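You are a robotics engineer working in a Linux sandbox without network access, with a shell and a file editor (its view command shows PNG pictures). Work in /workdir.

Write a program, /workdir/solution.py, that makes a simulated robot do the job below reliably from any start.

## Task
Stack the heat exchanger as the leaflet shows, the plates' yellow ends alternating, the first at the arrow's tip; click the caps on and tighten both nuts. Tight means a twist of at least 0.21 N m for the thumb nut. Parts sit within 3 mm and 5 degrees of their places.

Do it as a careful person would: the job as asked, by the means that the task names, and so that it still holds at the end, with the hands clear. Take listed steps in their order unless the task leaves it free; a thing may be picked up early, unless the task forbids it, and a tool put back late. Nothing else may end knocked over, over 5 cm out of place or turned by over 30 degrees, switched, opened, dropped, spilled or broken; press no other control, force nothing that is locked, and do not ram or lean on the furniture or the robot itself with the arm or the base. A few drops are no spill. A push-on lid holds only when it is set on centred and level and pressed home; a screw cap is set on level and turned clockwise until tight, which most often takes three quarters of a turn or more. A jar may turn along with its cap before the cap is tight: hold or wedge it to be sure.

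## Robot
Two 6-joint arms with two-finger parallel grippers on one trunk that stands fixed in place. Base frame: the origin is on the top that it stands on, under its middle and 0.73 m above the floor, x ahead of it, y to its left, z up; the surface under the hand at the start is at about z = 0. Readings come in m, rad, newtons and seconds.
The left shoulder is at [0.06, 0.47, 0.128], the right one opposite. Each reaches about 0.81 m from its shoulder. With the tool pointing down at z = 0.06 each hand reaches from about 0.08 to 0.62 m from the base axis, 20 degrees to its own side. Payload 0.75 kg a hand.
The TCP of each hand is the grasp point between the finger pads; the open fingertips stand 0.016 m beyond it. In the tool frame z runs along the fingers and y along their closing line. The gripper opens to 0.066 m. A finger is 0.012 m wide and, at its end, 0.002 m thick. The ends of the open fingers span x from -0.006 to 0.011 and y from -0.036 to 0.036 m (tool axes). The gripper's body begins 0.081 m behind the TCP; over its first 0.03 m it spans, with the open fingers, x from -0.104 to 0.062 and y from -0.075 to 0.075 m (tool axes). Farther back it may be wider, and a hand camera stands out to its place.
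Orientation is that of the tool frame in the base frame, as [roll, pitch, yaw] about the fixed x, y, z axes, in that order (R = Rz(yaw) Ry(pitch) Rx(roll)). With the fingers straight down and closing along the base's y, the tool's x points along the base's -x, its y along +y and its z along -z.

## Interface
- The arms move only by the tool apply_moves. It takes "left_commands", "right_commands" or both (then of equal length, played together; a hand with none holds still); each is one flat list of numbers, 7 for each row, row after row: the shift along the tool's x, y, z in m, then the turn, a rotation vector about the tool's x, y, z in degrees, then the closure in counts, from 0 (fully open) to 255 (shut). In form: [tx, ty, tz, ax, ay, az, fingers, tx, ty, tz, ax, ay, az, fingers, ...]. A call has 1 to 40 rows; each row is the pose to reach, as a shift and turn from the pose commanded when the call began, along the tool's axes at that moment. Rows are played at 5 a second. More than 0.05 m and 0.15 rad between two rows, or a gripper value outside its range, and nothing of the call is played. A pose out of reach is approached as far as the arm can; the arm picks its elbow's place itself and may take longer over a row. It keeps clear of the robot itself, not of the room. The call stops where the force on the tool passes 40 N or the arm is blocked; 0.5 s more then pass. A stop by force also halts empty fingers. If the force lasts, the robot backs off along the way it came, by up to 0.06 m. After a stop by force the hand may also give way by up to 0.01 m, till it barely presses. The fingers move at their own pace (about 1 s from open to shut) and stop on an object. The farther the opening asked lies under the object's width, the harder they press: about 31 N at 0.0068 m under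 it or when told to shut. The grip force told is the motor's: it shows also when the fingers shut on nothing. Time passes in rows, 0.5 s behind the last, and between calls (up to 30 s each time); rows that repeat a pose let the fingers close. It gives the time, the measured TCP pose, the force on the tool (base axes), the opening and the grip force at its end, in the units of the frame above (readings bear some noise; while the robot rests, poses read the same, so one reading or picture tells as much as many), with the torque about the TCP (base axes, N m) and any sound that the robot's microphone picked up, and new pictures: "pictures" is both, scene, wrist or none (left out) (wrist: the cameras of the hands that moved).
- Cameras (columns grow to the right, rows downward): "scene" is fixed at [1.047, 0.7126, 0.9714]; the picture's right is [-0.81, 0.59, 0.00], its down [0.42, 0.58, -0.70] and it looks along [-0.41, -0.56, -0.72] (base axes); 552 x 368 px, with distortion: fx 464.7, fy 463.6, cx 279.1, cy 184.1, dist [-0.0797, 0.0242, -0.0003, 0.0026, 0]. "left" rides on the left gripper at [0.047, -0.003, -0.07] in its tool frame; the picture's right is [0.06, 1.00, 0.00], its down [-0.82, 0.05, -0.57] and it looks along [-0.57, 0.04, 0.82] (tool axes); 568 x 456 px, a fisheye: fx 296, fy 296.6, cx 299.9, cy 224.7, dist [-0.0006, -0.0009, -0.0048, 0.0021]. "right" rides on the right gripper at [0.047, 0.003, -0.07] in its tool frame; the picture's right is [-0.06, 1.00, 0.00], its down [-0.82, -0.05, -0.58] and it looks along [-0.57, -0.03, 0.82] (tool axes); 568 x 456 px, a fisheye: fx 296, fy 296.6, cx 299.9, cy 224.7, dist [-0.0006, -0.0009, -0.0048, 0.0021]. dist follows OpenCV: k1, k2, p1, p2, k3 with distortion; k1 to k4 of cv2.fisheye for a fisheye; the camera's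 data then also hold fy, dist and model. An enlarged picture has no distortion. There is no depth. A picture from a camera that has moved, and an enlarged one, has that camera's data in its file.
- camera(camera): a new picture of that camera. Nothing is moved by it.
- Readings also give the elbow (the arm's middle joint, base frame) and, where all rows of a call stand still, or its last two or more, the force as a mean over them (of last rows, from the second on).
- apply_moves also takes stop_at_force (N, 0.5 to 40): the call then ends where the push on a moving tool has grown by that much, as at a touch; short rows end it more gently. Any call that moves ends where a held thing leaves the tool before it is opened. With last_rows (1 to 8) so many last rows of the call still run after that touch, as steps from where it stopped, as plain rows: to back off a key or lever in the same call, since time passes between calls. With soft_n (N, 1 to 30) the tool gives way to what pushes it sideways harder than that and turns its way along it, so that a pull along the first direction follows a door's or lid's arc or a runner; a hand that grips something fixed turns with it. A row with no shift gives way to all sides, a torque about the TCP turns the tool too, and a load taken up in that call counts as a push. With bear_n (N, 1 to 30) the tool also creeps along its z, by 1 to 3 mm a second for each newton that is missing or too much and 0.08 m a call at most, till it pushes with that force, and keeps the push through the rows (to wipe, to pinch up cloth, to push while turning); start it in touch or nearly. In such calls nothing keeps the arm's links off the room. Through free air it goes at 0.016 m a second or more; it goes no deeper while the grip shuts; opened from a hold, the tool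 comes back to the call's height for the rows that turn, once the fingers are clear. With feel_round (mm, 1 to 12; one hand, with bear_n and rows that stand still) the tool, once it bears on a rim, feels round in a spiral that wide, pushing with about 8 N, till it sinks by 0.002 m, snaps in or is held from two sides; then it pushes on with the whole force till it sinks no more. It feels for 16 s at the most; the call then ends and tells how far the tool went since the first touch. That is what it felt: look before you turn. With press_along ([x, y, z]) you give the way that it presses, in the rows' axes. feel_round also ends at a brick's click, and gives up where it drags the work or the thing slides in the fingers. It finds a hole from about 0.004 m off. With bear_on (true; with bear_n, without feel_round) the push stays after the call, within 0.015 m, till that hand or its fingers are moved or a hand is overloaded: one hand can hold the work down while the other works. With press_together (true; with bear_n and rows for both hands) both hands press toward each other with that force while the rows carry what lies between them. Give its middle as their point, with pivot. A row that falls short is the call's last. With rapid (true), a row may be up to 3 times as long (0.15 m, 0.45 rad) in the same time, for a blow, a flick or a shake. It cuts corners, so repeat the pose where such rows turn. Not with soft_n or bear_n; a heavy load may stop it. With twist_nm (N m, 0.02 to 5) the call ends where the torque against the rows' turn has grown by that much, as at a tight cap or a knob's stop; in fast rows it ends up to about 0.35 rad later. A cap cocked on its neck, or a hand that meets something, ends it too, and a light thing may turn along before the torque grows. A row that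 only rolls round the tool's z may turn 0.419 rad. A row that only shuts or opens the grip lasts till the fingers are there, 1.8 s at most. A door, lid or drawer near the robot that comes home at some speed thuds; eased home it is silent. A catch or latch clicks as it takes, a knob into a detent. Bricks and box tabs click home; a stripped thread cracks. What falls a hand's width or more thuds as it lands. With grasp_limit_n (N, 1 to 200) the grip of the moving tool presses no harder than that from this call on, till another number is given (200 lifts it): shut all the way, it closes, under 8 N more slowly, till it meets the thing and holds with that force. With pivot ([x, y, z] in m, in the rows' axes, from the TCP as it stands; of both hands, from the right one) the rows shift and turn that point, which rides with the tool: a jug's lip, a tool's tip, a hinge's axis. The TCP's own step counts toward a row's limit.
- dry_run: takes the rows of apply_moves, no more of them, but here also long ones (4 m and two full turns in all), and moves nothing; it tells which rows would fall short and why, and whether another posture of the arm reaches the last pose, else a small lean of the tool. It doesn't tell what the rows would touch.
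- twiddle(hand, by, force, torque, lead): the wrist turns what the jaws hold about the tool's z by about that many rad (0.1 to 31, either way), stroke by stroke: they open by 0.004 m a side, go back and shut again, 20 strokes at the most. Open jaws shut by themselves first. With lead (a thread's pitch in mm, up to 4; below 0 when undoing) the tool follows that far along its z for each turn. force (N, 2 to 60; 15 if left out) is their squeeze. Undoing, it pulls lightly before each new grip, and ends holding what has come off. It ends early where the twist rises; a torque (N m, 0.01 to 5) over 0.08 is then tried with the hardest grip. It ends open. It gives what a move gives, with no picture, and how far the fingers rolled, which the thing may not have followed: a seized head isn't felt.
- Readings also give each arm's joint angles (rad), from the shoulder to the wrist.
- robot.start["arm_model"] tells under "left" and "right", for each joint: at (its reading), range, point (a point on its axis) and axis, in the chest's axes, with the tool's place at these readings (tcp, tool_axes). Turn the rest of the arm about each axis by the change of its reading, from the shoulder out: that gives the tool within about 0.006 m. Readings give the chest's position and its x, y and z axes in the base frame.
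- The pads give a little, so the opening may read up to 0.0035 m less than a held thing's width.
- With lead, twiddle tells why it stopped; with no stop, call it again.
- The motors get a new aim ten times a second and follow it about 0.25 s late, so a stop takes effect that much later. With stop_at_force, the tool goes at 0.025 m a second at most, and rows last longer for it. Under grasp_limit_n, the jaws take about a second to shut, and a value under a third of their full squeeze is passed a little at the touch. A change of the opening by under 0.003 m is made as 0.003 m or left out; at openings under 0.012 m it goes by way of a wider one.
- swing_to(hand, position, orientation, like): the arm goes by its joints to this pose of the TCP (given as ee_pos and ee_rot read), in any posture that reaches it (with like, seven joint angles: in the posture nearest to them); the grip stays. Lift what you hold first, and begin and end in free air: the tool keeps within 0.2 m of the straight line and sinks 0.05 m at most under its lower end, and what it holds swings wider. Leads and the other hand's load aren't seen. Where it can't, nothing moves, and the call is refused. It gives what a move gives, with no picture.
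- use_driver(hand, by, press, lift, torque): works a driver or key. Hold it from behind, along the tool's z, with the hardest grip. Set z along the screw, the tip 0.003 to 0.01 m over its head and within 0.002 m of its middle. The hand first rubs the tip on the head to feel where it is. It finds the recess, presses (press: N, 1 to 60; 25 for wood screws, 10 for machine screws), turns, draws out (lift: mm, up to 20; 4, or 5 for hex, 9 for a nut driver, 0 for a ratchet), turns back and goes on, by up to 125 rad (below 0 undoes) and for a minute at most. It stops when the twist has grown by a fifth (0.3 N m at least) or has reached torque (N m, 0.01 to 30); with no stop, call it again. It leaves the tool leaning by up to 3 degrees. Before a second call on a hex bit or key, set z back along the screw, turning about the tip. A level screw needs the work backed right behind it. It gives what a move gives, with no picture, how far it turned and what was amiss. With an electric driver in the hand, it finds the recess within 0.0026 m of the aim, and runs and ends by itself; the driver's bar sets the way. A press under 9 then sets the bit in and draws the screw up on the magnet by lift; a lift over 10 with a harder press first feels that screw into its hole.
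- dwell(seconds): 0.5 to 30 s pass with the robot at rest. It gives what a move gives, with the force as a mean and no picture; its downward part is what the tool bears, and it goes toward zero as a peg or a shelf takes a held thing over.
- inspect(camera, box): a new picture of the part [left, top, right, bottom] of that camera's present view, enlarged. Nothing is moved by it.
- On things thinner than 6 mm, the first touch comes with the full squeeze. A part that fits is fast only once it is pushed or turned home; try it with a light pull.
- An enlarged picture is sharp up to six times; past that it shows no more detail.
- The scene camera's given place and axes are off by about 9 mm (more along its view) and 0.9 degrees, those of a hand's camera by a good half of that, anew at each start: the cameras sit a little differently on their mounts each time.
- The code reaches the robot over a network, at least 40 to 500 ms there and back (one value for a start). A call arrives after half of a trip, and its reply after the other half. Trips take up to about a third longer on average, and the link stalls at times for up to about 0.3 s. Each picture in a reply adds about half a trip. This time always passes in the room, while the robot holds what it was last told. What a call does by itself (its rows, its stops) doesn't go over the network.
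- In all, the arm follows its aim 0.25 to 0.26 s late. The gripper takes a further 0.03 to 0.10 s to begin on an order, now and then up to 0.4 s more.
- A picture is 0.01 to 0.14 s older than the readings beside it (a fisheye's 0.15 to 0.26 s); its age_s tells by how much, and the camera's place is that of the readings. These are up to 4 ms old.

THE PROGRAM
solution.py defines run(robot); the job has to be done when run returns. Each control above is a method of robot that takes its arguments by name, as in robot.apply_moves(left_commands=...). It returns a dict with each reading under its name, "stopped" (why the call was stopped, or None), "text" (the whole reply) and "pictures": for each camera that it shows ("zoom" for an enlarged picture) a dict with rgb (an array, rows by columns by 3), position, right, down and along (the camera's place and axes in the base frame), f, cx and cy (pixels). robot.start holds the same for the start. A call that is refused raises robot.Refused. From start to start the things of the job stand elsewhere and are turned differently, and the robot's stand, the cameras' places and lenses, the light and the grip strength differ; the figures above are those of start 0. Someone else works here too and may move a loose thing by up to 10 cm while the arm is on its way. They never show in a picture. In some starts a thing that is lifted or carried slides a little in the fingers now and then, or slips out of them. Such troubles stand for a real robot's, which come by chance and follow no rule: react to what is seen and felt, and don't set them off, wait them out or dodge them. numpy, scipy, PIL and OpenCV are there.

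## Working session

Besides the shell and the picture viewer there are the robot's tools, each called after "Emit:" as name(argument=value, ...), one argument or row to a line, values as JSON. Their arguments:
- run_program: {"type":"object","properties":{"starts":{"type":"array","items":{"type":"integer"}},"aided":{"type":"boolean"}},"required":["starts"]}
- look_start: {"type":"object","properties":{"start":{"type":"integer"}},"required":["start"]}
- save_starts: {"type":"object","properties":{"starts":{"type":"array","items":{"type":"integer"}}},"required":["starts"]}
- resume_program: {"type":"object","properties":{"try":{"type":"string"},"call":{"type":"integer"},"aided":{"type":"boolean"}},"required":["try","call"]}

Start 0 reads:
time_s: 0.0
left_ee_pos: [0.3252, 0.7194, 0.2173]
left_ee_rot: [-3.117, -0.026, 3.142]
left_contact_force: [-0.3, 0.6, 0.3]
left_torque: [-0.05, 0.04, -0.02]
left_finger_gap: 0.0661
left_grasp_force: 0.1
left_joint angles: [-0.754, 0.04, 0.0, 1.56, -0.002, 1.578, -0.754]
left_elbow: [0.112, 0.5191, 0.4251]
right_ee_pos: [0.3361, -0.1122, 0.2574]
right_ee_rot: [-3.131, -0.009, -3.14]
right_contact_force: [-0.2, 0.5, 0.0]
right_torque: [0.01, 0.0, -0.01]
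right_finger_gap: 0.0661
right_grasp_force: 0.1
right_joint angles: [0.915, 0.367, 0.0, 0.967, 0.0, 1.82, 0.911]
right_elbow: [0.159, -0.341, 0.387]
chest position: [0.0001, -0.0, 0.1282]
chest axes: [[1.0, -0.0004, 0.0], [0.0004, 1.0, 0.0], [0.0, 0.0, 1.0]]
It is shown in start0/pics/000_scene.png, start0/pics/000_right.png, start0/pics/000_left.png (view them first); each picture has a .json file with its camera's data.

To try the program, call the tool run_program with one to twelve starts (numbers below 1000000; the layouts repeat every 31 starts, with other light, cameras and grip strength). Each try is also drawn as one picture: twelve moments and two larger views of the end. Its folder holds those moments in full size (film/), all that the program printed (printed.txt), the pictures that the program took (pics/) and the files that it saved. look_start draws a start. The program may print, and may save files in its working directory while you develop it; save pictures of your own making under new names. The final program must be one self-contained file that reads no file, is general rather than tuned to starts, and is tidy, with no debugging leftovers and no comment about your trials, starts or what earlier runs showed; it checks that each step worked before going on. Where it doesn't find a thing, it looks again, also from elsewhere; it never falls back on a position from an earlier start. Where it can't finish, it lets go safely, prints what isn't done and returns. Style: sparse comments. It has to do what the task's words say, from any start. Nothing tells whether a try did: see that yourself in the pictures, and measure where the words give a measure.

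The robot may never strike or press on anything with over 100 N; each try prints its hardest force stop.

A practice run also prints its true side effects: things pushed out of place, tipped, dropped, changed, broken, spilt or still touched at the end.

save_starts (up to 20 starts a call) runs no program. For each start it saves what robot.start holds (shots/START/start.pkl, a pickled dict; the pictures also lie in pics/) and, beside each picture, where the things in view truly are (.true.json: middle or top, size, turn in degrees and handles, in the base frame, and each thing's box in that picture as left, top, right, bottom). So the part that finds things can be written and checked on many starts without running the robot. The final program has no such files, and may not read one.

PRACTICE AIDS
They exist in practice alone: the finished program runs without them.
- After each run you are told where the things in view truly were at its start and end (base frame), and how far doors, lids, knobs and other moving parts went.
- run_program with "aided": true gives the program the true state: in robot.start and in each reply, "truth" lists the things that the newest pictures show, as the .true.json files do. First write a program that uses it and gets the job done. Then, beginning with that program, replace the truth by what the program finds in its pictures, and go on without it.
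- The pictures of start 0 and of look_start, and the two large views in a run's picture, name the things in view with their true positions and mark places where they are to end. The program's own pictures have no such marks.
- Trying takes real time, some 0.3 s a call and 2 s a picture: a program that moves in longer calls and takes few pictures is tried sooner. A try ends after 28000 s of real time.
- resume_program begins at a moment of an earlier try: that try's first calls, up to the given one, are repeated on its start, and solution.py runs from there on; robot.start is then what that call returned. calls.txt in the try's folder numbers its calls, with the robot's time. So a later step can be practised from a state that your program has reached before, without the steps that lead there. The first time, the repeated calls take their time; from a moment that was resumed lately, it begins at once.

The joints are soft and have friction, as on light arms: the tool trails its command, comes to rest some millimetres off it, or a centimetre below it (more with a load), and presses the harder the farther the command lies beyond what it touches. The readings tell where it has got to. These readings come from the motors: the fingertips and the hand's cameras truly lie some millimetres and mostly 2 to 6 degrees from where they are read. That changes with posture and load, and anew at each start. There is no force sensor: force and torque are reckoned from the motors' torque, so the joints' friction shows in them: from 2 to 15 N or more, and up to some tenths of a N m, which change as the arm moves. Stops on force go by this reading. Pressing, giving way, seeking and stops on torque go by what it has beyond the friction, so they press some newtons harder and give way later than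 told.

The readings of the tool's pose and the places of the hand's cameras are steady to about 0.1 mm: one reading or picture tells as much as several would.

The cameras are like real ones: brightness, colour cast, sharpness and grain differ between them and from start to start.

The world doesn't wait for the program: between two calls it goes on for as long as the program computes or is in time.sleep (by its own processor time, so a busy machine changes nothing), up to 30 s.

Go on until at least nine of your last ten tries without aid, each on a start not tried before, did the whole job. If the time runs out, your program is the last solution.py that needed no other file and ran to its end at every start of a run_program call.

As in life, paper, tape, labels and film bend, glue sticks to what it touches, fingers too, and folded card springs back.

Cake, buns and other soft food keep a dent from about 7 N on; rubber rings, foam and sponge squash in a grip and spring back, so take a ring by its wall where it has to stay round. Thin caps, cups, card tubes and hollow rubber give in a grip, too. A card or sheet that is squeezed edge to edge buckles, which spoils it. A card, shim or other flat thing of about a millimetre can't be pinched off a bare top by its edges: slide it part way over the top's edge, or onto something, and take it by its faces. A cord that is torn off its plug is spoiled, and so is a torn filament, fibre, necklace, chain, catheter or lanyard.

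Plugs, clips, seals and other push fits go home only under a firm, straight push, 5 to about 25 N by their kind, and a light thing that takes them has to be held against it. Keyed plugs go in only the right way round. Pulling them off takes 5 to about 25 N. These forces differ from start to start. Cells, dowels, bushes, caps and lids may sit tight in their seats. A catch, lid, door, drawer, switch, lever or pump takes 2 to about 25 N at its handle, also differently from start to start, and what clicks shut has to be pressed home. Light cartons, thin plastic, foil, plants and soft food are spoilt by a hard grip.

```bash
cd /workdir; ls -laR . | head -50; cat start0/pics/*.json; nproc; free -g; python3 -c "import cv2, scipy, numpy; print(cv2.__version__, scipy.__version__, numpy.__version__)"
```

```text
.:
total 16
drwxr-xr-x  4 agent agent 4096 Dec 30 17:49 .
drwxr-xr-x 22 root  root  4096 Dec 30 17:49 ..
drwxr-xr-x  2 agent agent 4096 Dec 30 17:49 pics
drwxr-xr-x  3 agent agent 4096 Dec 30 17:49 start0

./pics:
total 8
drwxr-xr-x 2 agent agent 4096 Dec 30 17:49 .
drwxr-xr-x 4 agent agent 4096 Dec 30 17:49 ..

./start0:
total 12
drwxr-xr-x 3 agent agent 4096 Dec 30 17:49 .
drwxr-xr-x 4 agent agent 4096 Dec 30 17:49 ..
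drwxr-xr-x 2 agent agent 4096 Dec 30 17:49 pics

./start0/pics:
total 1136
drwxr-xr-x 2 agent agent   4096 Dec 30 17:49 .
drwxr-xr-x 3 agent agent   4096 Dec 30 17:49 ..
-rw-r--r-- 1 agent agent    276 Jan  1  1970 000_left.json
-rw-r--r-- 1 agent agent 382629 Jan  1  1970 000_left.png
-rw-r--r-- 1 agent agent    278 Jan  1  1970 000_right.json
-rw-r--r-- 1 agent agent 390151 Jan  1  1970 000_right.png
-rw-r--r-- 1 agent agent    274 Jan  1  1970 000_scene.json
-rw-r--r-- 1 agent agent 362409 Jan  1  1970 000_scene.png
{"position": [0.2803, 0.719, 0.2888], "right": [-0.0607, 0.9979, -0.0226], "down": [0.8322, 0.0631, 0.5508], "along": [0.5512, 0.0147, -0.8343], "f": 296.0, "cx": 299.9, "cy": 224.7, "fy": 296.6, "dist": [-0.0006, -0.0009, -0.0048, 0.0021], "model": "fisheye", "age_s": 0.234}{"position": [0.2883, -0.109, 0.3282], "right": [0.0582, 0.9983, -0.0111], "down": [0.8218, -0.0416, 0.5682], "along": [0.5668, -0.0422, -0.8228], "f": 296.0, "cx": 299.9, "cy": 224.7, "fy": 296.6, "dist": [-0.0006, -0.0009, -0.0048, 0.0021], "model": "fisheye", "age_s": 0.155}{"position": [1.047, 0.7126, 0.9714], "right": [-0.8087, 0.5883, 0.0], "down": [0.4209, 0.5786, -0.6986], "along": [-0.411, -0.565, -0.7155], "f": 464.7, "cx": 279.1, "cy": 184.1, "fy": 463.6, "dist": [-0.0797, 0.0242, -0.0003, 0.0026, 0], "model": "radial", "age_s": 0.095}2
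               total        used        free      shared  buff/cache   available
Mem:               3           0           3           0           0           3
Swap:              0           0           0
4.12.0 1.16.1 2.3.5
```

View /workdir/start0/pics/000_scene.png

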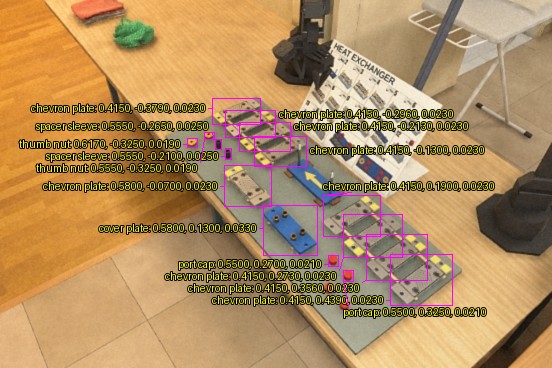

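View /workdir/start0/pics/000_right.png

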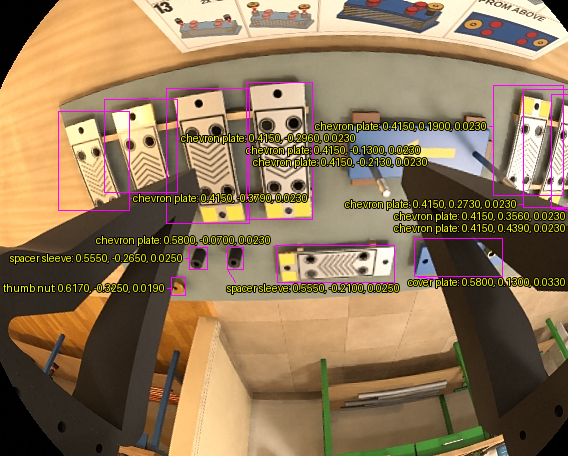

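View /workdir/start0/pics/000_left.png

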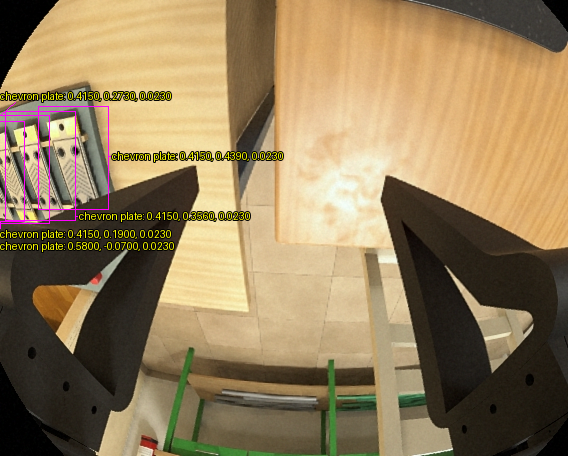

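Emit:
save_starts(
  starts=[0,1,2,3,4,5,6,7,8,9,10,11,12,13,14,15,16,17,18,19],
)

```text
shots/0: start.pkl, pics/000_scene.true.json, pics/000_right.true.json, pics/000_left.true.json
shots/1: start.pkl, pics/000_scene.true.json, pics/000_right.true.json, pics/000_left.true.json
shots/2: start.pkl, pics/000_scene.true.json, pics/000_right.true.json, pics/000_left.true.json
shots/3: start.pkl, pics/000_scene.true.json, pics/000_right.true.json, pics/000_left.true.json
shots/4: start.pkl, pics/000_scene.true.json, pics/000_right.true.json, pics/000_left.true.json
shots/5: start.pkl, pics/000_scene.true.json, pics/000_right.true.json, pics/000_left.true.json
shots/6: start.pkl, pics/000_scene.true.json, pics/000_right.true.json, pics/000_left.true.json
shots/7: start.pkl, pics/000_scene.true.json, pics/000_right.true.json, pics/000_left.true.json
shots/8: start.pkl, pics/000_scene.true.json, pics/000_right.true.json, pics/000_left.true.json
shots/9: start.pkl, pics/000_scene.true.json, pics/000_right.true.json, pics/000_left.true.json
shots/10: start.pkl, pics/000_scene.true.json, pics/000_right.true.json, pics/000_left.true.json
shots/11: start.pkl, pics/000_scene.true.json, pics/000_right.true.json, pics/000_left.true.json
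shots/12: start.pkl, pics/000_scene.true.json, pics/000_right.true.json, pics/000_left.true.json
shots/13: start.pkl, pics/000_scene.true.json, pics/000_right.true.json, pics/000_left.true.json
shots/14: start.pkl, pics/000_scene.true.json, pics/000_right.true.json, pics/000_left.true.json
shots/15: start.pkl, pics/000_scene.true.json, pics/000_right.true.json, pics/000_left.true.json
shots/16: start.pkl, pics/000_scene.true.json, pics/000_right.true.json, pics/000_left.true.json
shots/17: start.pkl, pics/000_scene.true.json, pics/000_right.true.json, pics/000_left.true.json
shots/18: start.pkl, pics/000_scene.true.json, pics/000_right.true.json, pics/000_left.true.json
shots/19: start.pkl, pics/000_scene.true.json, pics/000_right.true.json, pics/000_left.true.json
```

Emit:
look_start(
  start=1,
)

```text
time_s: 0.0
left_ee_pos: [0.3375, 0.1092, 0.2529]
left_ee_rot: [3.131, -0.006, 3.14]
left_contact_force: [0.3, 0.1, -0.1]
left_torque: [-0.02, -0.01, 0.0]
left_finger_gap: 0.066
left_grasp_force: 0.1
left_joint angles: [0.915, 0.374, 0.0, 0.97, 0.0, 1.81, 0.913]
left_elbow: [0.1609, 0.339, 0.3859]
right_ee_pos: [0.3245, -0.1431, 0.2508]
right_ee_rot: [-3.131, -0.009, -3.141]
right_contact_force: [-1.0, 0.9, -0.4]
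right_torque: [0.01, 0.02, 0.0]
right_finger_gap: 0.066
right_grasp_force: 0.1
right_joint angles: [0.89, 0.23, 0.0, 1.192, 0.0, 1.731, 0.888]
right_elbow: [0.1389, -0.3721, 0.4061]
chest position: [0.0002, 0.0, 0.1279]
chest axes: [[1.0, -0.0004, 0.0], [0.0004, 1.0, 0.0], [0.0, 0.0, 1.0]]
pictures: runs/002_start1/pics/000_scene.png, runs/002_start1/pics/000_right.png, runs/002_start1/pics/000_left.png
```

```bash
cd /workdir; ls -R shots/0 runs; cat shots/0/pics/000_scene.true.json; python3 -c "
import pickle
d=pickle.load(open('shots/0/start.pkl','rb'))
for k,v in d.items():
    if k=='pictures':
        for c,p in v.items(): print(c,{a:(b if a!='rgb' else b.shape) for a,b in p.items()})
    else: print(k,repr(v))
"
```

```text
runs:
002_start1

runs/002_start1:
pics

runs/002_start1/pics:
000_left.json
000_left.png
000_right.json
000_right.png
000_scene.json
000_scene.png

shots/0:
pics
start.pkl

shots/0/pics:
000_left.json
000_left.png
000_left.true.json
000_right.json
000_right.png
000_right.true.json
000_scene.json
000_scene.png
000_scene.true.json
{"time_s": 0.0, "things": [{"name": "chevron plate", "centre": [0.415, -0.13, 0.023], "size": [0.16, 0.054, 0.004], "yaw": 180.0, "tilt": 0, "foot_top_z": [0.021, 0.025], "box": [254, 136, 306, 166]}, {"name": "chevron plate", "centre": [0.415, -0.213, 0.023], "size": [0.16, 0.054, 0.004], "yaw": 180.0, "tilt": 0, "foot_top_z": [0.021, 0.025], "box": [239, 122, 290, 151]}, {"name": "chevron plate", "centre": [0.415, -0.296, 0.023], "size": [0.16, 0.054, 0.004], "yaw": 0.0, "tilt": 0, "foot_top_z": [0.021, 0.025], "box": [225, 110, 275, 137]}, {"name": "chevron plate", "centre": [0.415, -0.379, 0.023], "size": [0.16, 0.054, 0.004], "yaw": 180.0, "tilt": 0, "foot_top_z": [0.021, 0.025], "box": [212, 98, 260, 124]}, {"name":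 "chevron plate", "centre": [0.415, 0.19, 0.023], "size": [0.16, 0.054, 0.004], "yaw": 0.0, "tilt": 0, "foot_top_z": [0.021, 0.025], "box": [323, 195, 380, 236]}, {"name": "chevron plate", "centre": [0.415, 0.273, 0.023], "size": [0.16, 0.054, 0.004], "yaw": 180.0, "tilt": 0, "foot_top_z": [0.021, 0.025], "box": [343, 214, 402, 257]}, {"name": "chevron plate", "centre": [0.415, 0.356, 0.023], "size": [0.16, 0.054, 0.004], "yaw": 0.0, "tilt": 0, "foot_top_z": [0.021, 0.025], "box": [366, 234, 427, 280]}, {"name": "chevron plate", "centre": [0.415, 0.439, 0.023], "size": [0.16, 0.054, 0.004], "yaw": 0.0, "tilt": 0, "foot_top_z": [0.021, 0.025], "box": [390, 254, 452, 305]}, {"name": "chevron plate", "centre": [0.58, -0.07, 0.023], "size": [0.16, 0.054, 0.004], "yaw": 90.0, "tilt": 0, "foot_top_z": [0.021, 0.025], "box": [224, 165, 271, 206]}, {"name": "cover plate", "centre": [0.58, 0.13, 0.033], "size": [0.16, 0.054, 0.024], "yaw": 90.0, "tilt": 0, "foot_top_z": [0.021, 0.045], "box": [263, 205, 317, 255]}, {"name": "spacer sleeve", "centre": [0.555, -0.21, 0.025], "size": [0.018, 0.018, 0.026], "yaw": 90.0, "tilt": 0, "foot_top_z": [0.012, 0.038], "box": [225, 148, 231, 159]}, {"name": "spacer sleeve", "centre": [0.555, -0.265, 0.025], "size": [0.018, 0.018, 0.026], "yaw": 90.0, "tilt": 0, "foot_top_z": [0.012, 0.038], "box": [215, 139, 221, 149]}, {"name": "thumb nut", "centre": [0.555, -0.325, 0.019], "size": [0.029, 0.029, 0.014], "yaw": 90.0, "tilt": 0, "foot_top_z": [0.012, 0.026], "box": [204, 132, 214, 139]}, {"name": "thumb nut", "centre": [0.617, -0.325, 0.019], "size": [0.029, 0.029, 0.014], "yaw": 90.0, "tilt": 0, "foot_top_z": [0.012, 0.026], "box": [187, 138, 197, 147]}, {"name": "port cap", "centre": [0.55, 0.27, 0.021], "size": [0.022, 0.022, 0.018], "yaw":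 90.0, "tilt": 0, "foot_top_z": [0.012, 0.03], "box": [328, 255, 338, 266]}, {"name": "port cap", "centre": [0.55, 0.325, 0.021], "size": [0.022, 0.022, 0.018], "yaw": 90.0, "tilt": 0, "foot_top_z": [0.012, 0.03], "box": [343, 270, 353, 281]}]}stopped None
text 'time_s: 0.0\nleft_ee_pos: [0.3252, 0.7194, 0.2173]\nleft_ee_rot: [-3.117, -0.026, 3.142]\nleft_contact_force: [-0.3, 0.6, 0.3]\nleft_torque: [-0.05, 0.04, -0.02]\nleft_finger_gap: 0.0661\nleft_grasp_force: 0.1\nleft_joint angles: [-0.754, 0.04, 0.0, 1.56, -0.002, 1.578, -0.754]\nleft_elbow: [0.112, 0.5191, 0.4251]\nright_ee_pos: [0.3361, -0.1122, 0.2574]\nright_ee_rot: [-3.131, -0.009, -3.14]\nright_contact_force: [-0.2, 0.5, 0.0]\nright_torque: [0.01, 0.0, -0.01]\nright_finger_gap: 0.0661\nright_grasp_force: 0.1\nright_joint angles: [0.915, 0.367, 0.0, 0.967, 0.0, 1.82, 0.911]\nright_elbow: [0.159, -0.341, 0.387]\nchest position: [0.0001, -0.0, 0.1282]\nchest axes: [[1.0, -0.0004, 0.0], [0.0004, 1.0, 0.0], [0.0, 0.0, 1.0]]'
time_s 0.0
left_ee_pos [0.3252, 0.7194, 0.2173]
left_ee_rot [-3.117, -0.026, 3.142]
left_contact_force [-0.3, 0.6, 0.3]
left_torque [-0.05, 0.04, -0.02]
left_finger_gap 0.0661
left_grasp_force 0.1
left_joint angles [-0.754, 0.04, 0.0, 1.56, -0.002, 1.578, -0.754]
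left_elbow [0.112, 0.5191, 0.4251]
right_ee_pos [0.3361, -0.1122, 0.2574]
right_ee_rot [-3.131, -0.009, -3.14]
right_contact_force [-0.2, 0.5, 0.0]
right_torque [0.01, 0.0, -0.01]
right_finger_gap 0.0661
right_grasp_force 0.1
right_joint angles [0.915, 0.367, 0.0, 0.967, 0.0, 1.82, 0.911]
right_elbow [0.159, -0.341, 0.387]
chest position [0.0001, -0.0, 0.1282]
chest axes [[1.0, -0.0004, 0.0], [0.0004, 1.0, 0.0], [0.0, 0.0, 1.0]]
scene {'position': array([1.047 , 0.7126, 0.9714]), 'right': array([-0.8087,  0.5883,  0.    ]), 'down': array([ 0.4209,  0.5786, -0.6986]), 'along': array([-0.411 , -0.565 , -0.7155]), 'f': 464.7, 'cx': 279.1, 'cy': 184.1, 'fy': 463.6, 'dist': array([-0.0797,  0.0242, -0.0003,  0.0026,  0.    ]), 'model': 'radial', 'age_s': 0.095, 'rgb': (368, 552, 3)}
right {'position': array([ 0.2883, -0.109 ,  0.3282]), 'right': array([ 0.0582,  0.9983, -0.0111]), 'down': array([ 0.8218, -0.0416,  0.5682]), 'along': array([ 0.5668, -0.0422, -0.8228]), 'f': 296.0, 'cx': 299.9, 'cy': 224.7, 'fy': 296.6, 'dist': array([-0.0006, -0.0009, -0.0048,  0.0021]), 'model': 'fisheye', 'age_s': 0.155, 'rgb': (456, 568, 3)}
left {'position': array([0.2803, 0.719 , 0.2888]), 'right': array([-0.0607,  0.9979, -0.0226]), 'down': array([0.8322, 0.0631, 0.5508]), 'along': array([ 0.5512,  0.0147, -0.8343]), 'f': 296.0, 'cx': 299.9, 'cy': 224.7, 'fy': 296.6, 'dist': array([-0.0006, -0.0009, -0.0048,  0.0021]), 'model': 'fisheye', 'age_s': 0.234, 'rgb': (456, 568, 3)}
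arm_model {'left': {'at': [-0.75468, 0.03927, 0.0, 1.5598, -0.0014, 1.57865, -0.75398], 'range': [[-3.05433, 3.05433], [-1.81514, 1.22173], [0.0, 0.0], [0.03491, 3.10669], [-3.05433, 3.05433], [-1.8326, 2.19911], [-3.05433, 3.05433]], 'point': [[0.06, 0.47, -0.048], [0.06, 0.47, 0.0], [0.06, 0.47, 0.0], [0.1119, 0.5188, 0.2975], [0.2576, 0.6558, 0.2918], [0.3304, 0.7243, 0.289], [0.3276, 0.7218, 0.1843]], 'axis': [[0.0, 0.0, -1.0], [-0.685, 0.7285, 0.0], [0.0, 0.0, 0.0], [-0.685, 0.7285, 0.0], [-0.7282, -0.6847, 0.0282], [-0.685, 0.7286, 0.0014], [0.0272, 0.0237, 0.9993]], 'slides': [False, False, False, False, False, False, False], 'tcp': [0.325, 0.7195, 0.0894], 'tool_axes': [[-0.9996, -0.001, 0.0265], [-0.0017, 0.9997, -0.0237], [-0.0264, -0.0237, -0.9994]]}, 'right': {'at': [0.91385, 0.36617, 0.0, 0.96779, 0.0007, 1.8209, 0.91089], 'range': [[-3.05433, 3.05433], [-1.81514, 1.22173], [0.0, 0.0], [0.03491, 3.10669], [-3.05433, 3.05433], [-1.8326, 2.19911], [-3.05433, 3.05433]], 'point': [[0.06, -0.47, -0.048], [0.06, -0.47, 0.0], [0.06, -0.47, 0.0], [0.1596, -0.3409, 0.2588], [0.2783, -0.187, 0.3058], [0.3377, -0.11, 0.3293], [0.3368, -0.1111, 0.2245]], 'axis': [[0.0, 0.0, 1.0], [-0.7918, 0.6108, 0.0], [0.0, 0.0, 0.0], [-0.7918, 0.6108, 0.0], [0.5937, 0.7697, 0.2347], [-0.7919, 0.6106, 0.0007], [-0.0086, -0.0101, -0.9999]], 'slides': [False, False, False, False, False, False, False], 'tcp': [0.336, -0.112, 0.1295], 'tool_axes': [[-1.0, -0.0023, 0.0079], [-0.0024, 0.9999, -0.0101], [-0.0078, -0.0101, -0.9999]]}}
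```

View /workdir/runs/002_start1/pics/000_scene.png

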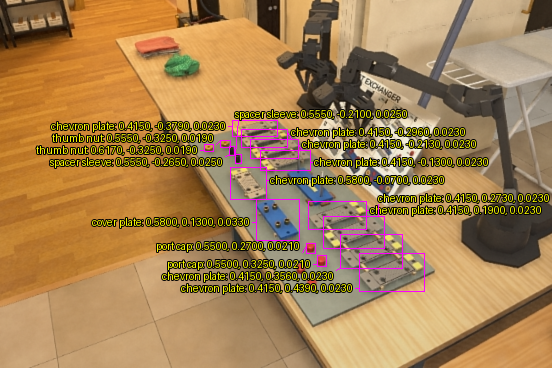

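```bash
cd /workdir; python3 -c "
import json,pickle
for s in range(20):
    th={}
    for c in ['scene','right','left']:
        for t in json.load(open(f'shots/{s}/pics/000_{c}.true.json'))['things']:
            th[(t['name'],tuple(t['centre']))]=t
    d=pickle.load(open(f'shots/{s}/start.pkl','rb'))
    print(s,d['left_ee_pos'],d['right_ee_pos'],d['pictures']['scene']['position'],d['chest position'], d['arm_model']['left']['point'][0])
    print('   ',' '.join(f\"{k[0][:6]}{k[1][:2]}{t['yaw']:.0f}\" for k,t in sorted(th.items())))
"
python3 -c "
from PIL import Image
W=Image.new('RGB',(552*4,368*5))
for s in range(20):
    W.paste(Image.open(f'/workdir/shots/{s}/pics/000_scene.png'),(552*(s%4),368*(s//4)))
W.save('/tmp/m.png')
"
```

```text
0 [0.3252, 0.7194, 0.2173] [0.3361, -0.1122, 0.2574] [1.047  0.7126 0.9714] [0.0001, -0.0, 0.1282] [0.06, 0.47, -0.048]
    chevro(0.415, -0.379)180 chevro(0.415, -0.296)0 chevro(0.415, -0.213)180 chevro(0.415, -0.13)180 chevro(0.415, 0.19)0 chevro(0.415, 0.273)180 chevro(0.415, 0.356)0 chevro(0.415, 0.439)0 chevro(0.58, -0.07)90 cover (0.58, 0.13)90 port c(0.55, 0.27)90 port c(0.55, 0.325)90 spacer(0.555, -0.265)90 spacer(0.555, -0.21)90 thumb (0.555, -0.325)90 thumb (0.617, -0.325)90
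1 [0.3375, 0.1092, 0.2529] [0.3245, -0.1431, 0.2508] [1.0207 1.0204 0.8902] [0.0002, 0.0, 0.1279] [0.06, 0.47, -0.048]
    chevro(0.415, -0.379)180 chevro(0.415, -0.296)0 chevro(0.415, -0.213)180 chevro(0.415, -0.13)180 chevro(0.415, 0.19)0 chevro(0.415, 0.273)180 chevro(0.415, 0.356)0 chevro(0.415, 0.439)0 chevro(0.58, -0.07)90 cover (0.58, 0.13)90 port c(0.55, 0.27)90 port c(0.55, 0.325)90 spacer(0.555, -0.265)90 spacer(0.555, -0.21)90 thumb (0.555, -0.325)90 thumb (0.617, -0.325)90
2 [0.325, 0.1422, 0.2798] [0.3251, -0.1413, 0.2276] [0.9993 0.5653 0.8398] [0.0, 0.0002, 0.1281] [0.06, 0.47, -0.048]
    chevro(0.415, -0.379)180 chevro(0.415, -0.296)0 chevro(0.415, -0.213)180 chevro(0.415, -0.13)180 chevro(0.415, 0.19)0 chevro(0.415, 0.273)180 chevro(0.415, 0.356)0 chevro(0.415, 0.439)0 chevro(0.58, -0.07)90 cover (0.58, 0.13)90 port c(0.55, 0.27)90 port c(0.55, 0.325)90 spacer(0.555, -0.265)90 spacer(0.555, -0.21)90 thumb (0.555, -0.325)90 thumb (0.617, -0.325)90
3 [0.3254, 0.7195, 0.2144] [0.334, -0.117, 0.2272] [1.0357 0.6756 0.997 ] [0.0002, -0.0, 0.128] [0.06, 0.47, -0.048]
    chevro(0.415, -0.379)180 chevro(0.415, -0.296)0 chevro(0.415, -0.213)180 chevro(0.415, -0.13)180 chevro(0.415, 0.19)0 chevro(0.415, 0.273)180 chevro(0.415, 0.356)0 chevro(0.415, 0.439)0 chevro(0.58, -0.07)90 cover (0.58, 0.13)90 port c(0.55, 0.27)90 port c(0.55, 0.325)90 spacer(0.555, -0.265)90 spacer(0.555, -0.21)90 thumb (0.555, -0.325)90 thumb (0.617, -0.325)90
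4 [0.3336, 0.1196, 0.2629] [0.3295, -0.7169, 0.268] [1.0493 0.7306 0.5922] [0.0001, 0.0, 0.1279] [0.06, 0.47, -0.048]
    chevro(0.415, -0.379)180 chevro(0.415, -0.296)0 chevro(0.415, -0.213)180 chevro(0.415, -0.13)180 chevro(0.415, 0.19)0 chevro(0.415, 0.273)180 chevro(0.415, 0.356)0 chevro(0.415, 0.439)0 chevro(0.58, -0.07)90 cover (0.58, 0.13)90 port c(0.55, 0.27)90 port c(0.55, 0.325)90 spacer(0.555, -0.265)90 spacer(0.555, -0.21)90 thumb (0.555, -0.325)90 thumb (0.617, -0.325)90
5 [0.3211, 0.15, 0.2796] [0.3315, -0.1248, 0.2277] [0.8492 0.6256 0.8827] [0.0, -0.0, 0.1283] [0.06, 0.47, -0.048]
    chevro(0.415, -0.379)180 chevro(0.415, -0.296)0 chevro(0.415, -0.213)180 chevro(0.415, -0.13)180 chevro(0.415, 0.19)0 chevro(0.415, 0.273)180 chevro(0.415, 0.356)0 chevro(0.415, 0.439)0 chevro(0.58, -0.07)90 cover (0.58, 0.13)90 port c(0.55, 0.27)90 port c(0.55, 0.325)90 spacer(0.555, -0.265)90 spacer(0.555, -0.21)90 thumb (0.555, -0.325)90 thumb (0.617, -0.325)90
6 [0.3193, 0.154, 0.228] [0.3198, -0.1531, 0.2645] [ 1.0791 -0.5563  0.7279] [-0.0001, 0.0003, 0.1279] [0.06, 0.47, -0.048]
    chevro(0.415, -0.379)180 chevro(0.415, -0.296)0 chevro(0.415, -0.213)180 chevro(0.415, -0.13)180 chevro(0.415, 0.19)0 chevro(0.415, 0.273)180 chevro(0.415, 0.356)0 chevro(0.415, 0.439)0 chevro(0.58, -0.07)90 cover (0.58, 0.13)90 port c(0.55, 0.27)90 port c(0.55, 0.325)90 spacer(0.555, -0.265)90 spacer(0.555, -0.21)90 thumb (0.555, -0.325)90 thumb (0.617, -0.325)90
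7 [0.3133, 0.1661, 0.2283] [0.3117, -0.1678, 0.2537] [0.9776 0.644  0.7829] [-0.0, 0.0, 0.1281] [0.06, 0.47, -0.048]
    chevro(0.415, -0.379)180 chevro(0.415, -0.296)0 chevro(0.415, -0.213)180 chevro(0.415, -0.13)180 chevro(0.415, 0.19)0 chevro(0.415, 0.273)180 chevro(0.415, 0.356)0 chevro(0.415, 0.439)0 chevro(0.58, -0.07)90 cover (0.58, 0.13)90 port c(0.55, 0.27)90 port c(0.55, 0.325)90 spacer(0.555, -0.265)90 spacer(0.555, -0.21)90 thumb (0.555, -0.325)90 thumb (0.617, -0.325)90
8 [0.3345, 0.1171, 0.2267] [0.3192, -0.1546, 0.2571] [1.0125 0.7189 0.659 ] [0.0, -0.0001, 0.1279] [0.06, 0.47, -0.048]
    chevro(0.415, -0.379)180 chevro(0.415, -0.296)0 chevro(0.415, -0.213)180 chevro(0.415, -0.13)180 chevro(0.415, 0.19)0 chevro(0.415, 0.273)180 chevro(0.415, 0.356)0 chevro(0.415, 0.439)0 chevro(0.58, -0.07)90 cover (0.58, 0.13)90 port c(0.55, 0.27)90 port c(0.55, 0.325)90 spacer(0.555, -0.265)90 spacer(0.555, -0.21)90 thumb (0.555, -0.325)90 thumb (0.617, -0.325)90
9 [0.3203, 0.1514, 0.2773] [0.3302, -0.1282, 0.2533] [1.0129 0.6274 0.7783] [0.0, -0.0001, 0.1281] [0.06, 0.47, -0.048]
    chevro(0.415, -0.379)180 chevro(0.415, -0.296)0 chevro(0.415, -0.213)180 chevro(0.415, -0.13)180 chevro(0.415, 0.19)0 chevro(0.415, 0.273)180 chevro(0.415, 0.356)0 chevro(0.415, 0.439)0 chevro(0.58, -0.07)90 cover (0.58, 0.13)90 port c(0.55, 0.27)90 port c(0.55, 0.325)90 spacer(0.555, -0.265)90 spacer(0.555, -0.21)90 thumb (0.555, -0.325)90 thumb (0.617, -0.325)90
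10 [0.3138, 0.164, 0.2278] [0.3308, -0.1258, 0.2266] [1.0386 0.6061 0.7715] [-0.0002, 0.0001, 0.1281] [0.06, 0.47, -0.048]
    chevro(0.415, -0.379)180 chevro(0.415, -0.296)0 chevro(0.415, -0.213)180 chevro(0.415, -0.13)180 chevro(0.415, 0.19)0 chevro(0.415, 0.273)180 chevro(0.415, 0.356)0 chevro(0.415, 0.439)0 chevro(0.58, -0.07)90 cover (0.58, 0.13)90 port c(0.55, 0.27)90 port c(0.55, 0.325)90 spacer(0.555, -0.265)90 spacer(0.555, -0.21)90 thumb (0.555, -0.325)90 thumb (0.617, -0.325)90
11 [0.3346, 0.1172, 0.2513] [0.3195, -0.1532, 0.2274] [0.9357 0.6657 0.7848] [0.0001, 0.0, 0.1279] [0.06, 0.47, -0.048]
    chevro(0.415, -0.379)180 chevro(0.415, -0.296)0 chevro(0.415, -0.213)180 chevro(0.415, -0.13)180 chevro(0.415, 0.19)0 chevro(0.415, 0.273)180 chevro(0.415, 0.356)0 chevro(0.415, 0.439)0 chevro(0.58, -0.07)90 cover (0.58, 0.13)90 port c(0.55, 0.27)90 port c(0.55, 0.325)90 spacer(0.555, -0.265)90 spacer(0.555, -0.21)90 thumb (0.555, -0.325)90 thumb (0.617, -0.325)90
12 [0.3144, 0.1643, 0.2743] [0.3336, -0.1204, 0.227] [0.9429 0.645  0.8062] [-0.0, 0.0001, 0.1281] [0.06, 0.47, -0.048]
    chevro(0.415, -0.379)180 chevro(0.415, -0.296)0 chevro(0.415, -0.213)180 chevro(0.415, -0.13)180 chevro(0.415, 0.19)0 chevro(0.415, 0.273)180 chevro(0.415, 0.356)0 chevro(0.415, 0.439)0 chevro(0.58, -0.07)90 cover (0.58, 0.13)90 port c(0.55, 0.27)90 port c(0.55, 0.325)90 spacer(0.555, -0.265)90 spacer(0.555, -0.21)90 thumb (0.555, -0.325)90 thumb (0.617, -0.325)90
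13 [0.323, 0.1449, 0.2272] [0.3297, -0.1302, 0.228] [0.911  0.7673 0.6799] [0.0, -0.0002, 0.1281] [0.06, 0.47, -0.048]
    chevro(0.415, -0.379)180 chevro(0.415, -0.296)0 chevro(0.415, -0.213)180 chevro(0.415, -0.13)180 chevro(0.415, 0.19)0 chevro(0.415, 0.273)180 chevro(0.415, 0.356)0 chevro(0.415, 0.439)0 chevro(0.58, -0.07)90 cover (0.58, 0.13)90 port c(0.55, 0.27)90 port c(0.55, 0.325)90 spacer(0.555, -0.265)90 spacer(0.555, -0.21)90 thumb (0.555, -0.325)90 thumb (0.617, -0.325)90
14 [0.3116, 0.1699, 0.2936] [0.3352, -0.115, 0.2273] [1.0542 0.6765 0.6776] [-0.0001, -0.0002, 0.128] [0.06, 0.47, -0.048]
    chevro(0.415, -0.379)180 chevro(0.415, -0.296)0 chevro(0.415, -0.213)180 chevro(0.415, -0.13)180 chevro(0.415, 0.19)0 chevro(0.415, 0.273)180 chevro(0.415, 0.356)0 chevro(0.415, 0.439)0 chevro(0.58, -0.07)90 cover (0.58, 0.13)90 port c(0.55, 0.27)90 port c(0.55, 0.325)90 spacer(0.555, -0.265)90 spacer(0.555, -0.21)90 thumb (0.555, -0.325)90 thumb (0.617, -0.325)90
15 [0.3142, 0.1647, 0.2276] [0.3228, -0.1459, 0.2689] [1.091  0.635  0.6969] [0.0, -0.0001, 0.1279] [0.06, 0.47, -0.048]
    chevro(0.415, -0.379)180 chevro(0.415, -0.296)0 chevro(0.415, -0.213)180 chevro(0.415, -0.13)180 chevro(0.415, 0.19)0 chevro(0.415, 0.273)180 chevro(0.415, 0.356)0 chevro(0.415, 0.439)0 chevro(0.58, -0.07)90 cover (0.58, 0.13)90 port c(0.55, 0.27)90 port c(0.55, 0.325)90 spacer(0.555, -0.265)90 spacer(0.555, -0.21)90 thumb (0.555, -0.325)90 thumb (0.617, -0.325)90
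16 [0.3208, 0.1514, 0.2588] [0.3168, -0.158, 0.2278] [0.959  0.4305 0.9661] [0.0001, -0.0001, 0.1281] [0.06, 0.47, -0.048]
    chevro(0.415, -0.379)180 chevro(0.415, -0.296)0 chevro(0.415, -0.213)180 chevro(0.415, -0.13)180 chevro(0.415, 0.19)0 chevro(0.415, 0.273)180 chevro(0.415, 0.356)0 chevro(0.415, 0.439)0 chevro(0.58, -0.07)90 cover (0.58, 0.13)90 port c(0.55, 0.27)90 port c(0.55, 0.325)90 spacer(0.555, -0.265)90 spacer(0.555, -0.21)90 thumb (0.555, -0.325)90 thumb (0.617, -0.325)90
17 [0.3259, 0.7193, 0.2152] [0.3262, -0.1375, 0.2275] [ 1.0612 -0.6186  0.7148] [0.0001, 0.0002, 0.1278] [0.06, 0.47, -0.048]
    chevro(0.415, -0.379)180 chevro(0.415, -0.296)0 chevro(0.415, -0.213)180 chevro(0.415, -0.13)180 chevro(0.415, 0.19)0 chevro(0.415, 0.273)180 chevro(0.415, 0.356)0 chevro(0.415, 0.439)0 chevro(0.58, -0.07)90 cover (0.58, 0.13)90 port c(0.55, 0.27)90 port c(0.55, 0.325)90 spacer(0.555, -0.265)90 spacer(0.555, -0.21)90 thumb (0.555, -0.325)90 thumb (0.617, -0.325)90
18 [0.335, 0.1149, 0.2266] [0.3324, -0.122, 0.2706] [0.8542 0.5701 0.9234] [0.0, -0.0002, 0.1279] [0.06, 0.47, -0.048]
    chevro(0.415, -0.379)-180 chevro(0.415, -0.296)0 chevro(0.415, -0.213)-180 chevro(0.415, -0.13)-180 chevro(0.415, 0.19)0 chevro(0.415, 0.273)-180 chevro(0.415, 0.356)0 chevro(0.415, 0.439)0 chevro(0.58, -0.07)90 cover (0.58, 0.13)90 port c(0.55, 0.27)90 port c(0.55, 0.325)90 spacer(0.555, -0.265)90 spacer(0.555, -0.21)90 thumb (0.555, -0.325)90 thumb (0.617, -0.325)90
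19 [0.3253, 0.7194, 0.2171] [0.3172, -0.1569, 0.2279] [0.9791 0.7033 1.0041] [0.0001, 0.0001, 0.1281] [0.06, 0.47, -0.048]
    chevro(0.415, -0.379)180 chevro(0.415, -0.296)0 chevro(0.415, -0.213)180 chevro(0.415, -0.13)180 chevro(0.415, 0.19)0 chevro(0.415, 0.273)180 chevro(0.415, 0.356)0 chevro(0.415, 0.439)0 chevro(0.58, -0.07)90 cover (0.58, 0.13)90 port c(0.55, 0.27)90 port c(0.55, 0.325)90 spacer(0.555, -0.265)90 spacer(0.555, -0.21)90 thumb (0.555, -0.325)90 thumb (0.617, -0.325)90
```

View /tmp/m.png

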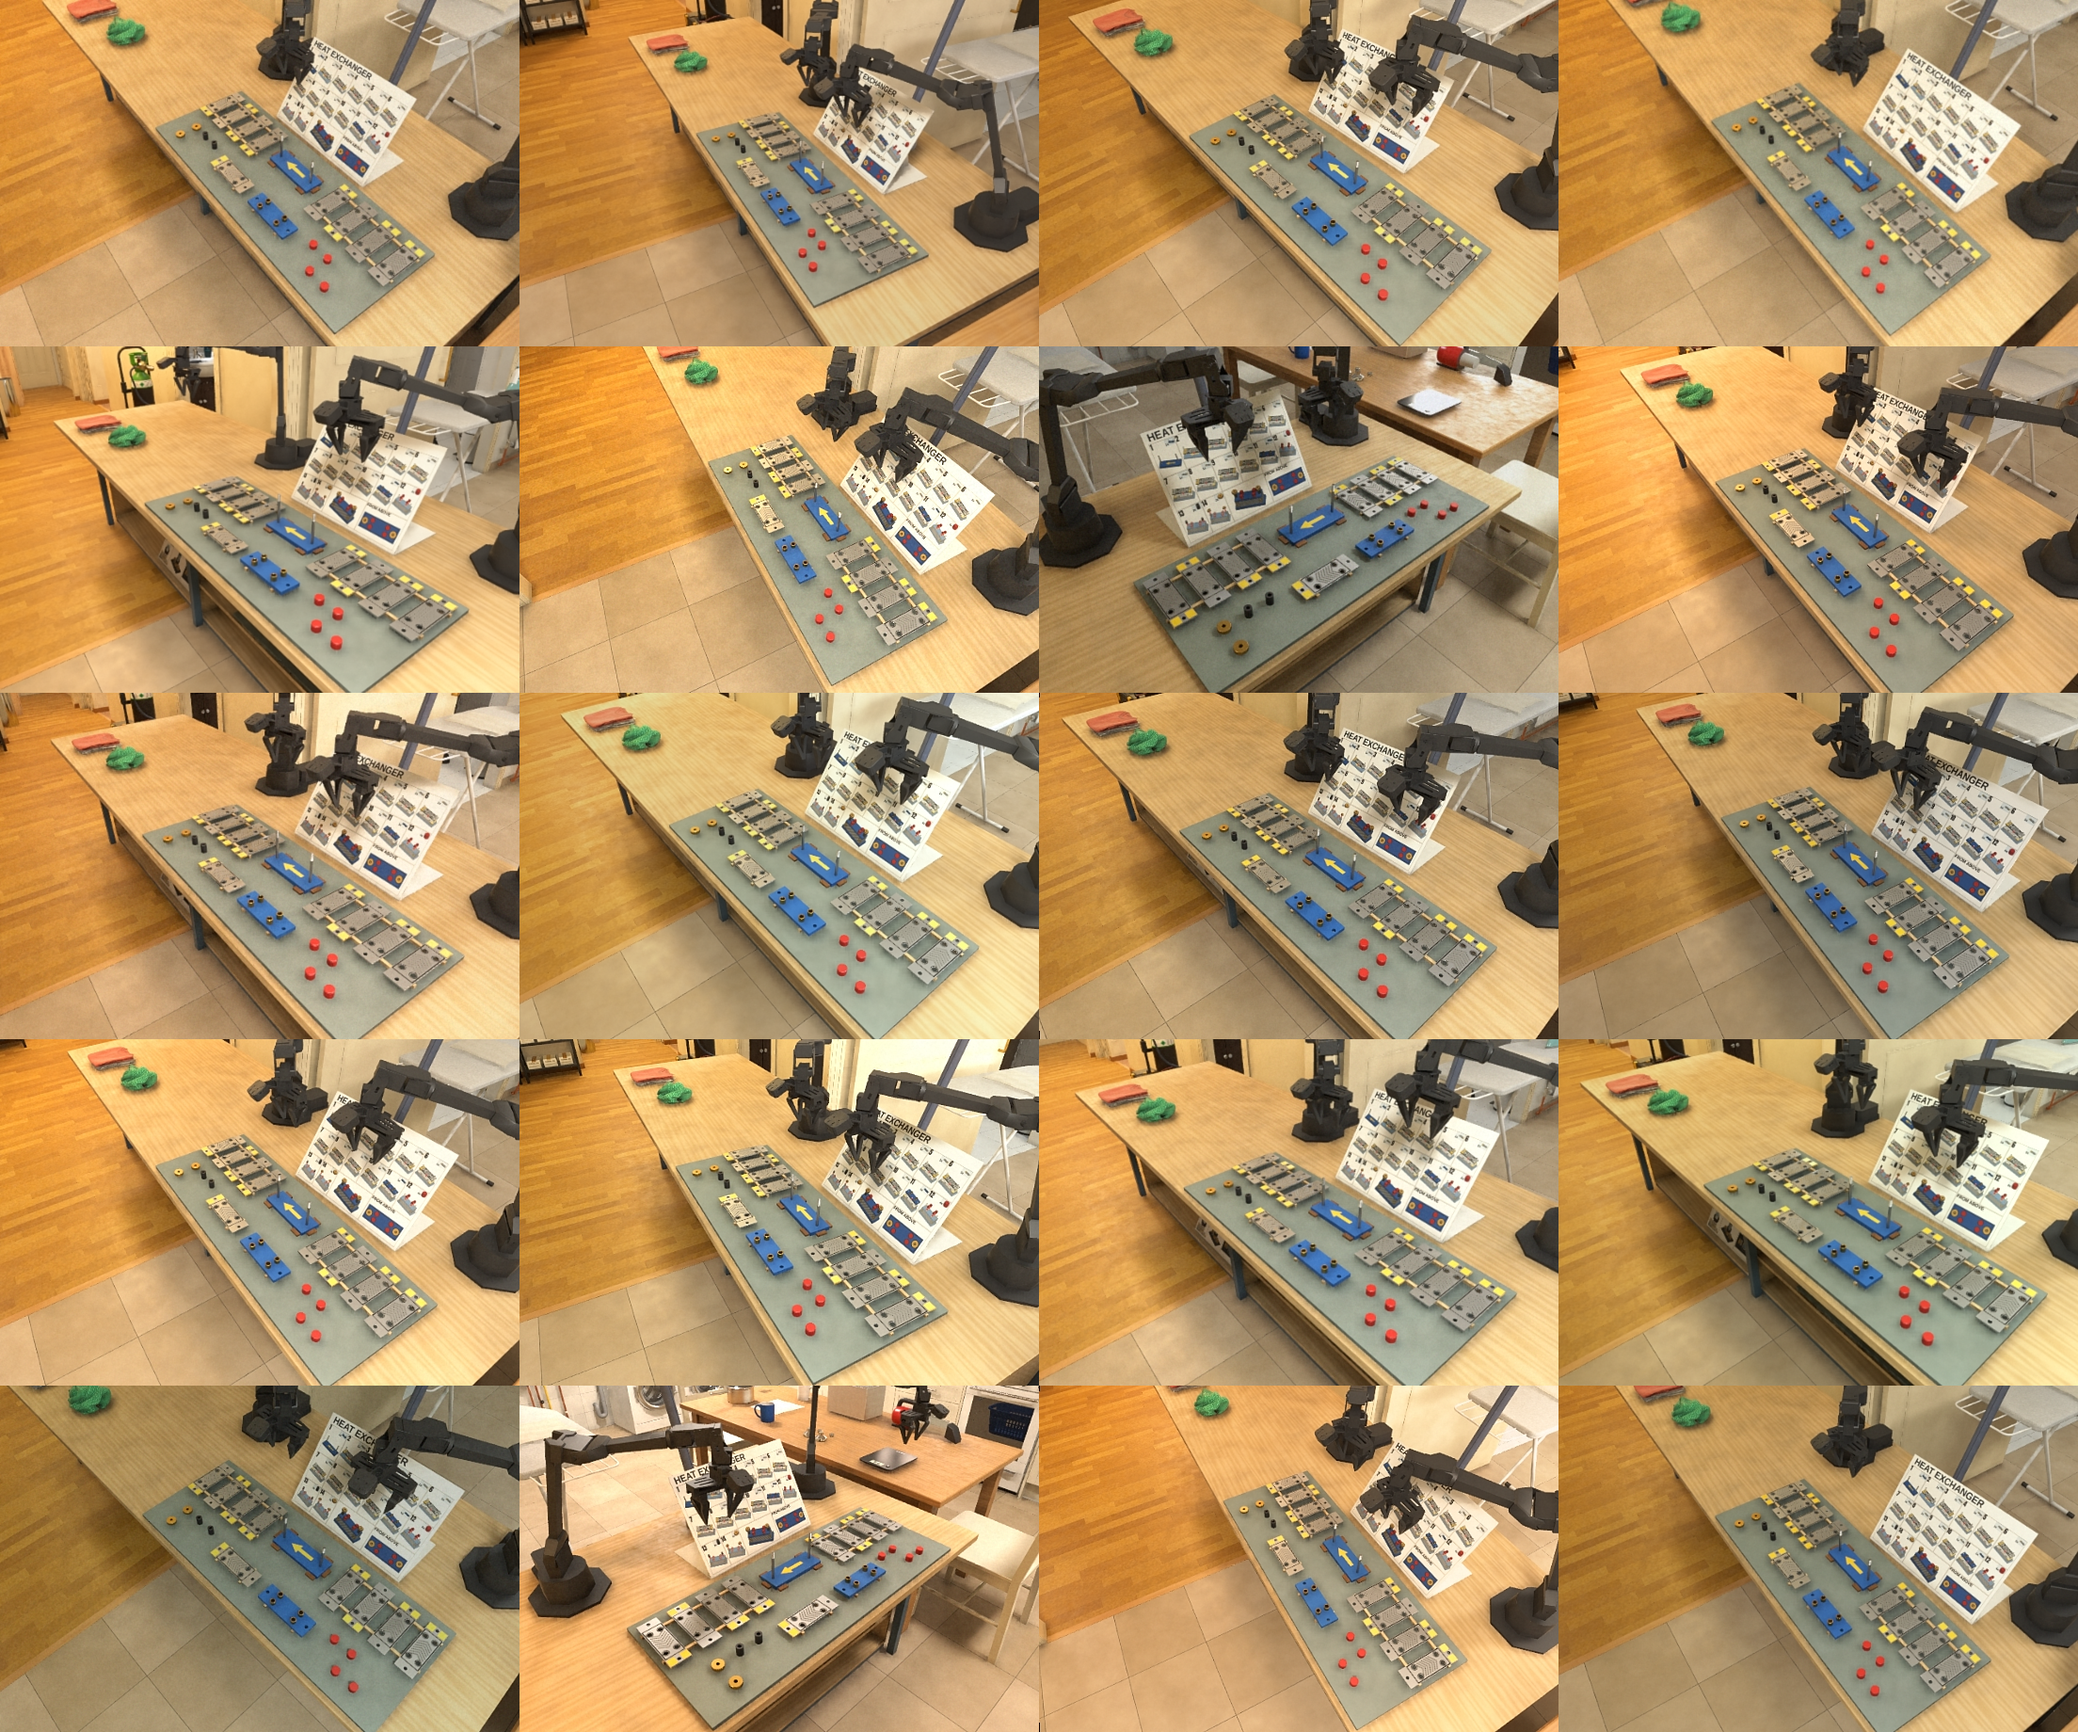

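Emit:
save_starts(
  starts=[20,21,22,23,24,25,26,27,28,29,30],
)

```text
shots/20: start.pkl, pics/000_scene.true.json, pics/000_right.true.json, pics/000_left.true.json
shots/21: start.pkl, pics/000_scene.true.json, pics/000_right.true.json, pics/000_left.true.json
shots/22: start.pkl, pics/000_scene.true.json, pics/000_right.true.json, pics/000_left.true.json
shots/23: start.pkl, pics/000_scene.true.json, pics/000_right.true.json, pics/000_left.true.json
shots/24: start.pkl, pics/000_scene.true.json, pics/000_right.true.json, pics/000_left.true.json
shots/25: start.pkl, pics/000_scene.true.json, pics/000_right.true.json, pics/000_left.true.json
shots/26: start.pkl, pics/000_scene.true.json, pics/000_right.true.json, pics/000_left.true.json
shots/27: start.pkl, pics/000_scene.true.json, pics/000_right.true.json, pics/000_left.true.json
shots/28: start.pkl, pics/000_scene.true.json, pics/000_right.true.json, pics/000_left.true.json
shots/29: start.pkl, pics/000_scene.true.json, pics/000_right.true.json, pics/000_left.true.json
shots/30: start.pkl, pics/000_scene.true.json, pics/000_right.true.json, pics/000_left.true.json
```

```bash
cd /workdir; cat > solution.py <<'EOF'
import numpy as np
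def run(robot):
    r=robot.inspect(camera="scene", box=[300,40,430,190]); print(r["text"]); print({k:(v if k!='rgb' else v.shape) for k,v in r["pictures"]["zoom"].items()})
    r=robot.inspect(camera="scene", box=[270,130,360,210])
    r=robot.inspect(camera="right", box=[330,90,510,230]); print({k:(v if k!='rgb' else v.shape) for k,v in r["pictures"]["zoom"].items()})
    r=robot.inspect(camera="right", box=[160,70,330,240])
    print(robot.start.get("truth"))
    print([a for a in dir(robot) if not a.startswith('_')])
EOF
```

```text
(no output)
```

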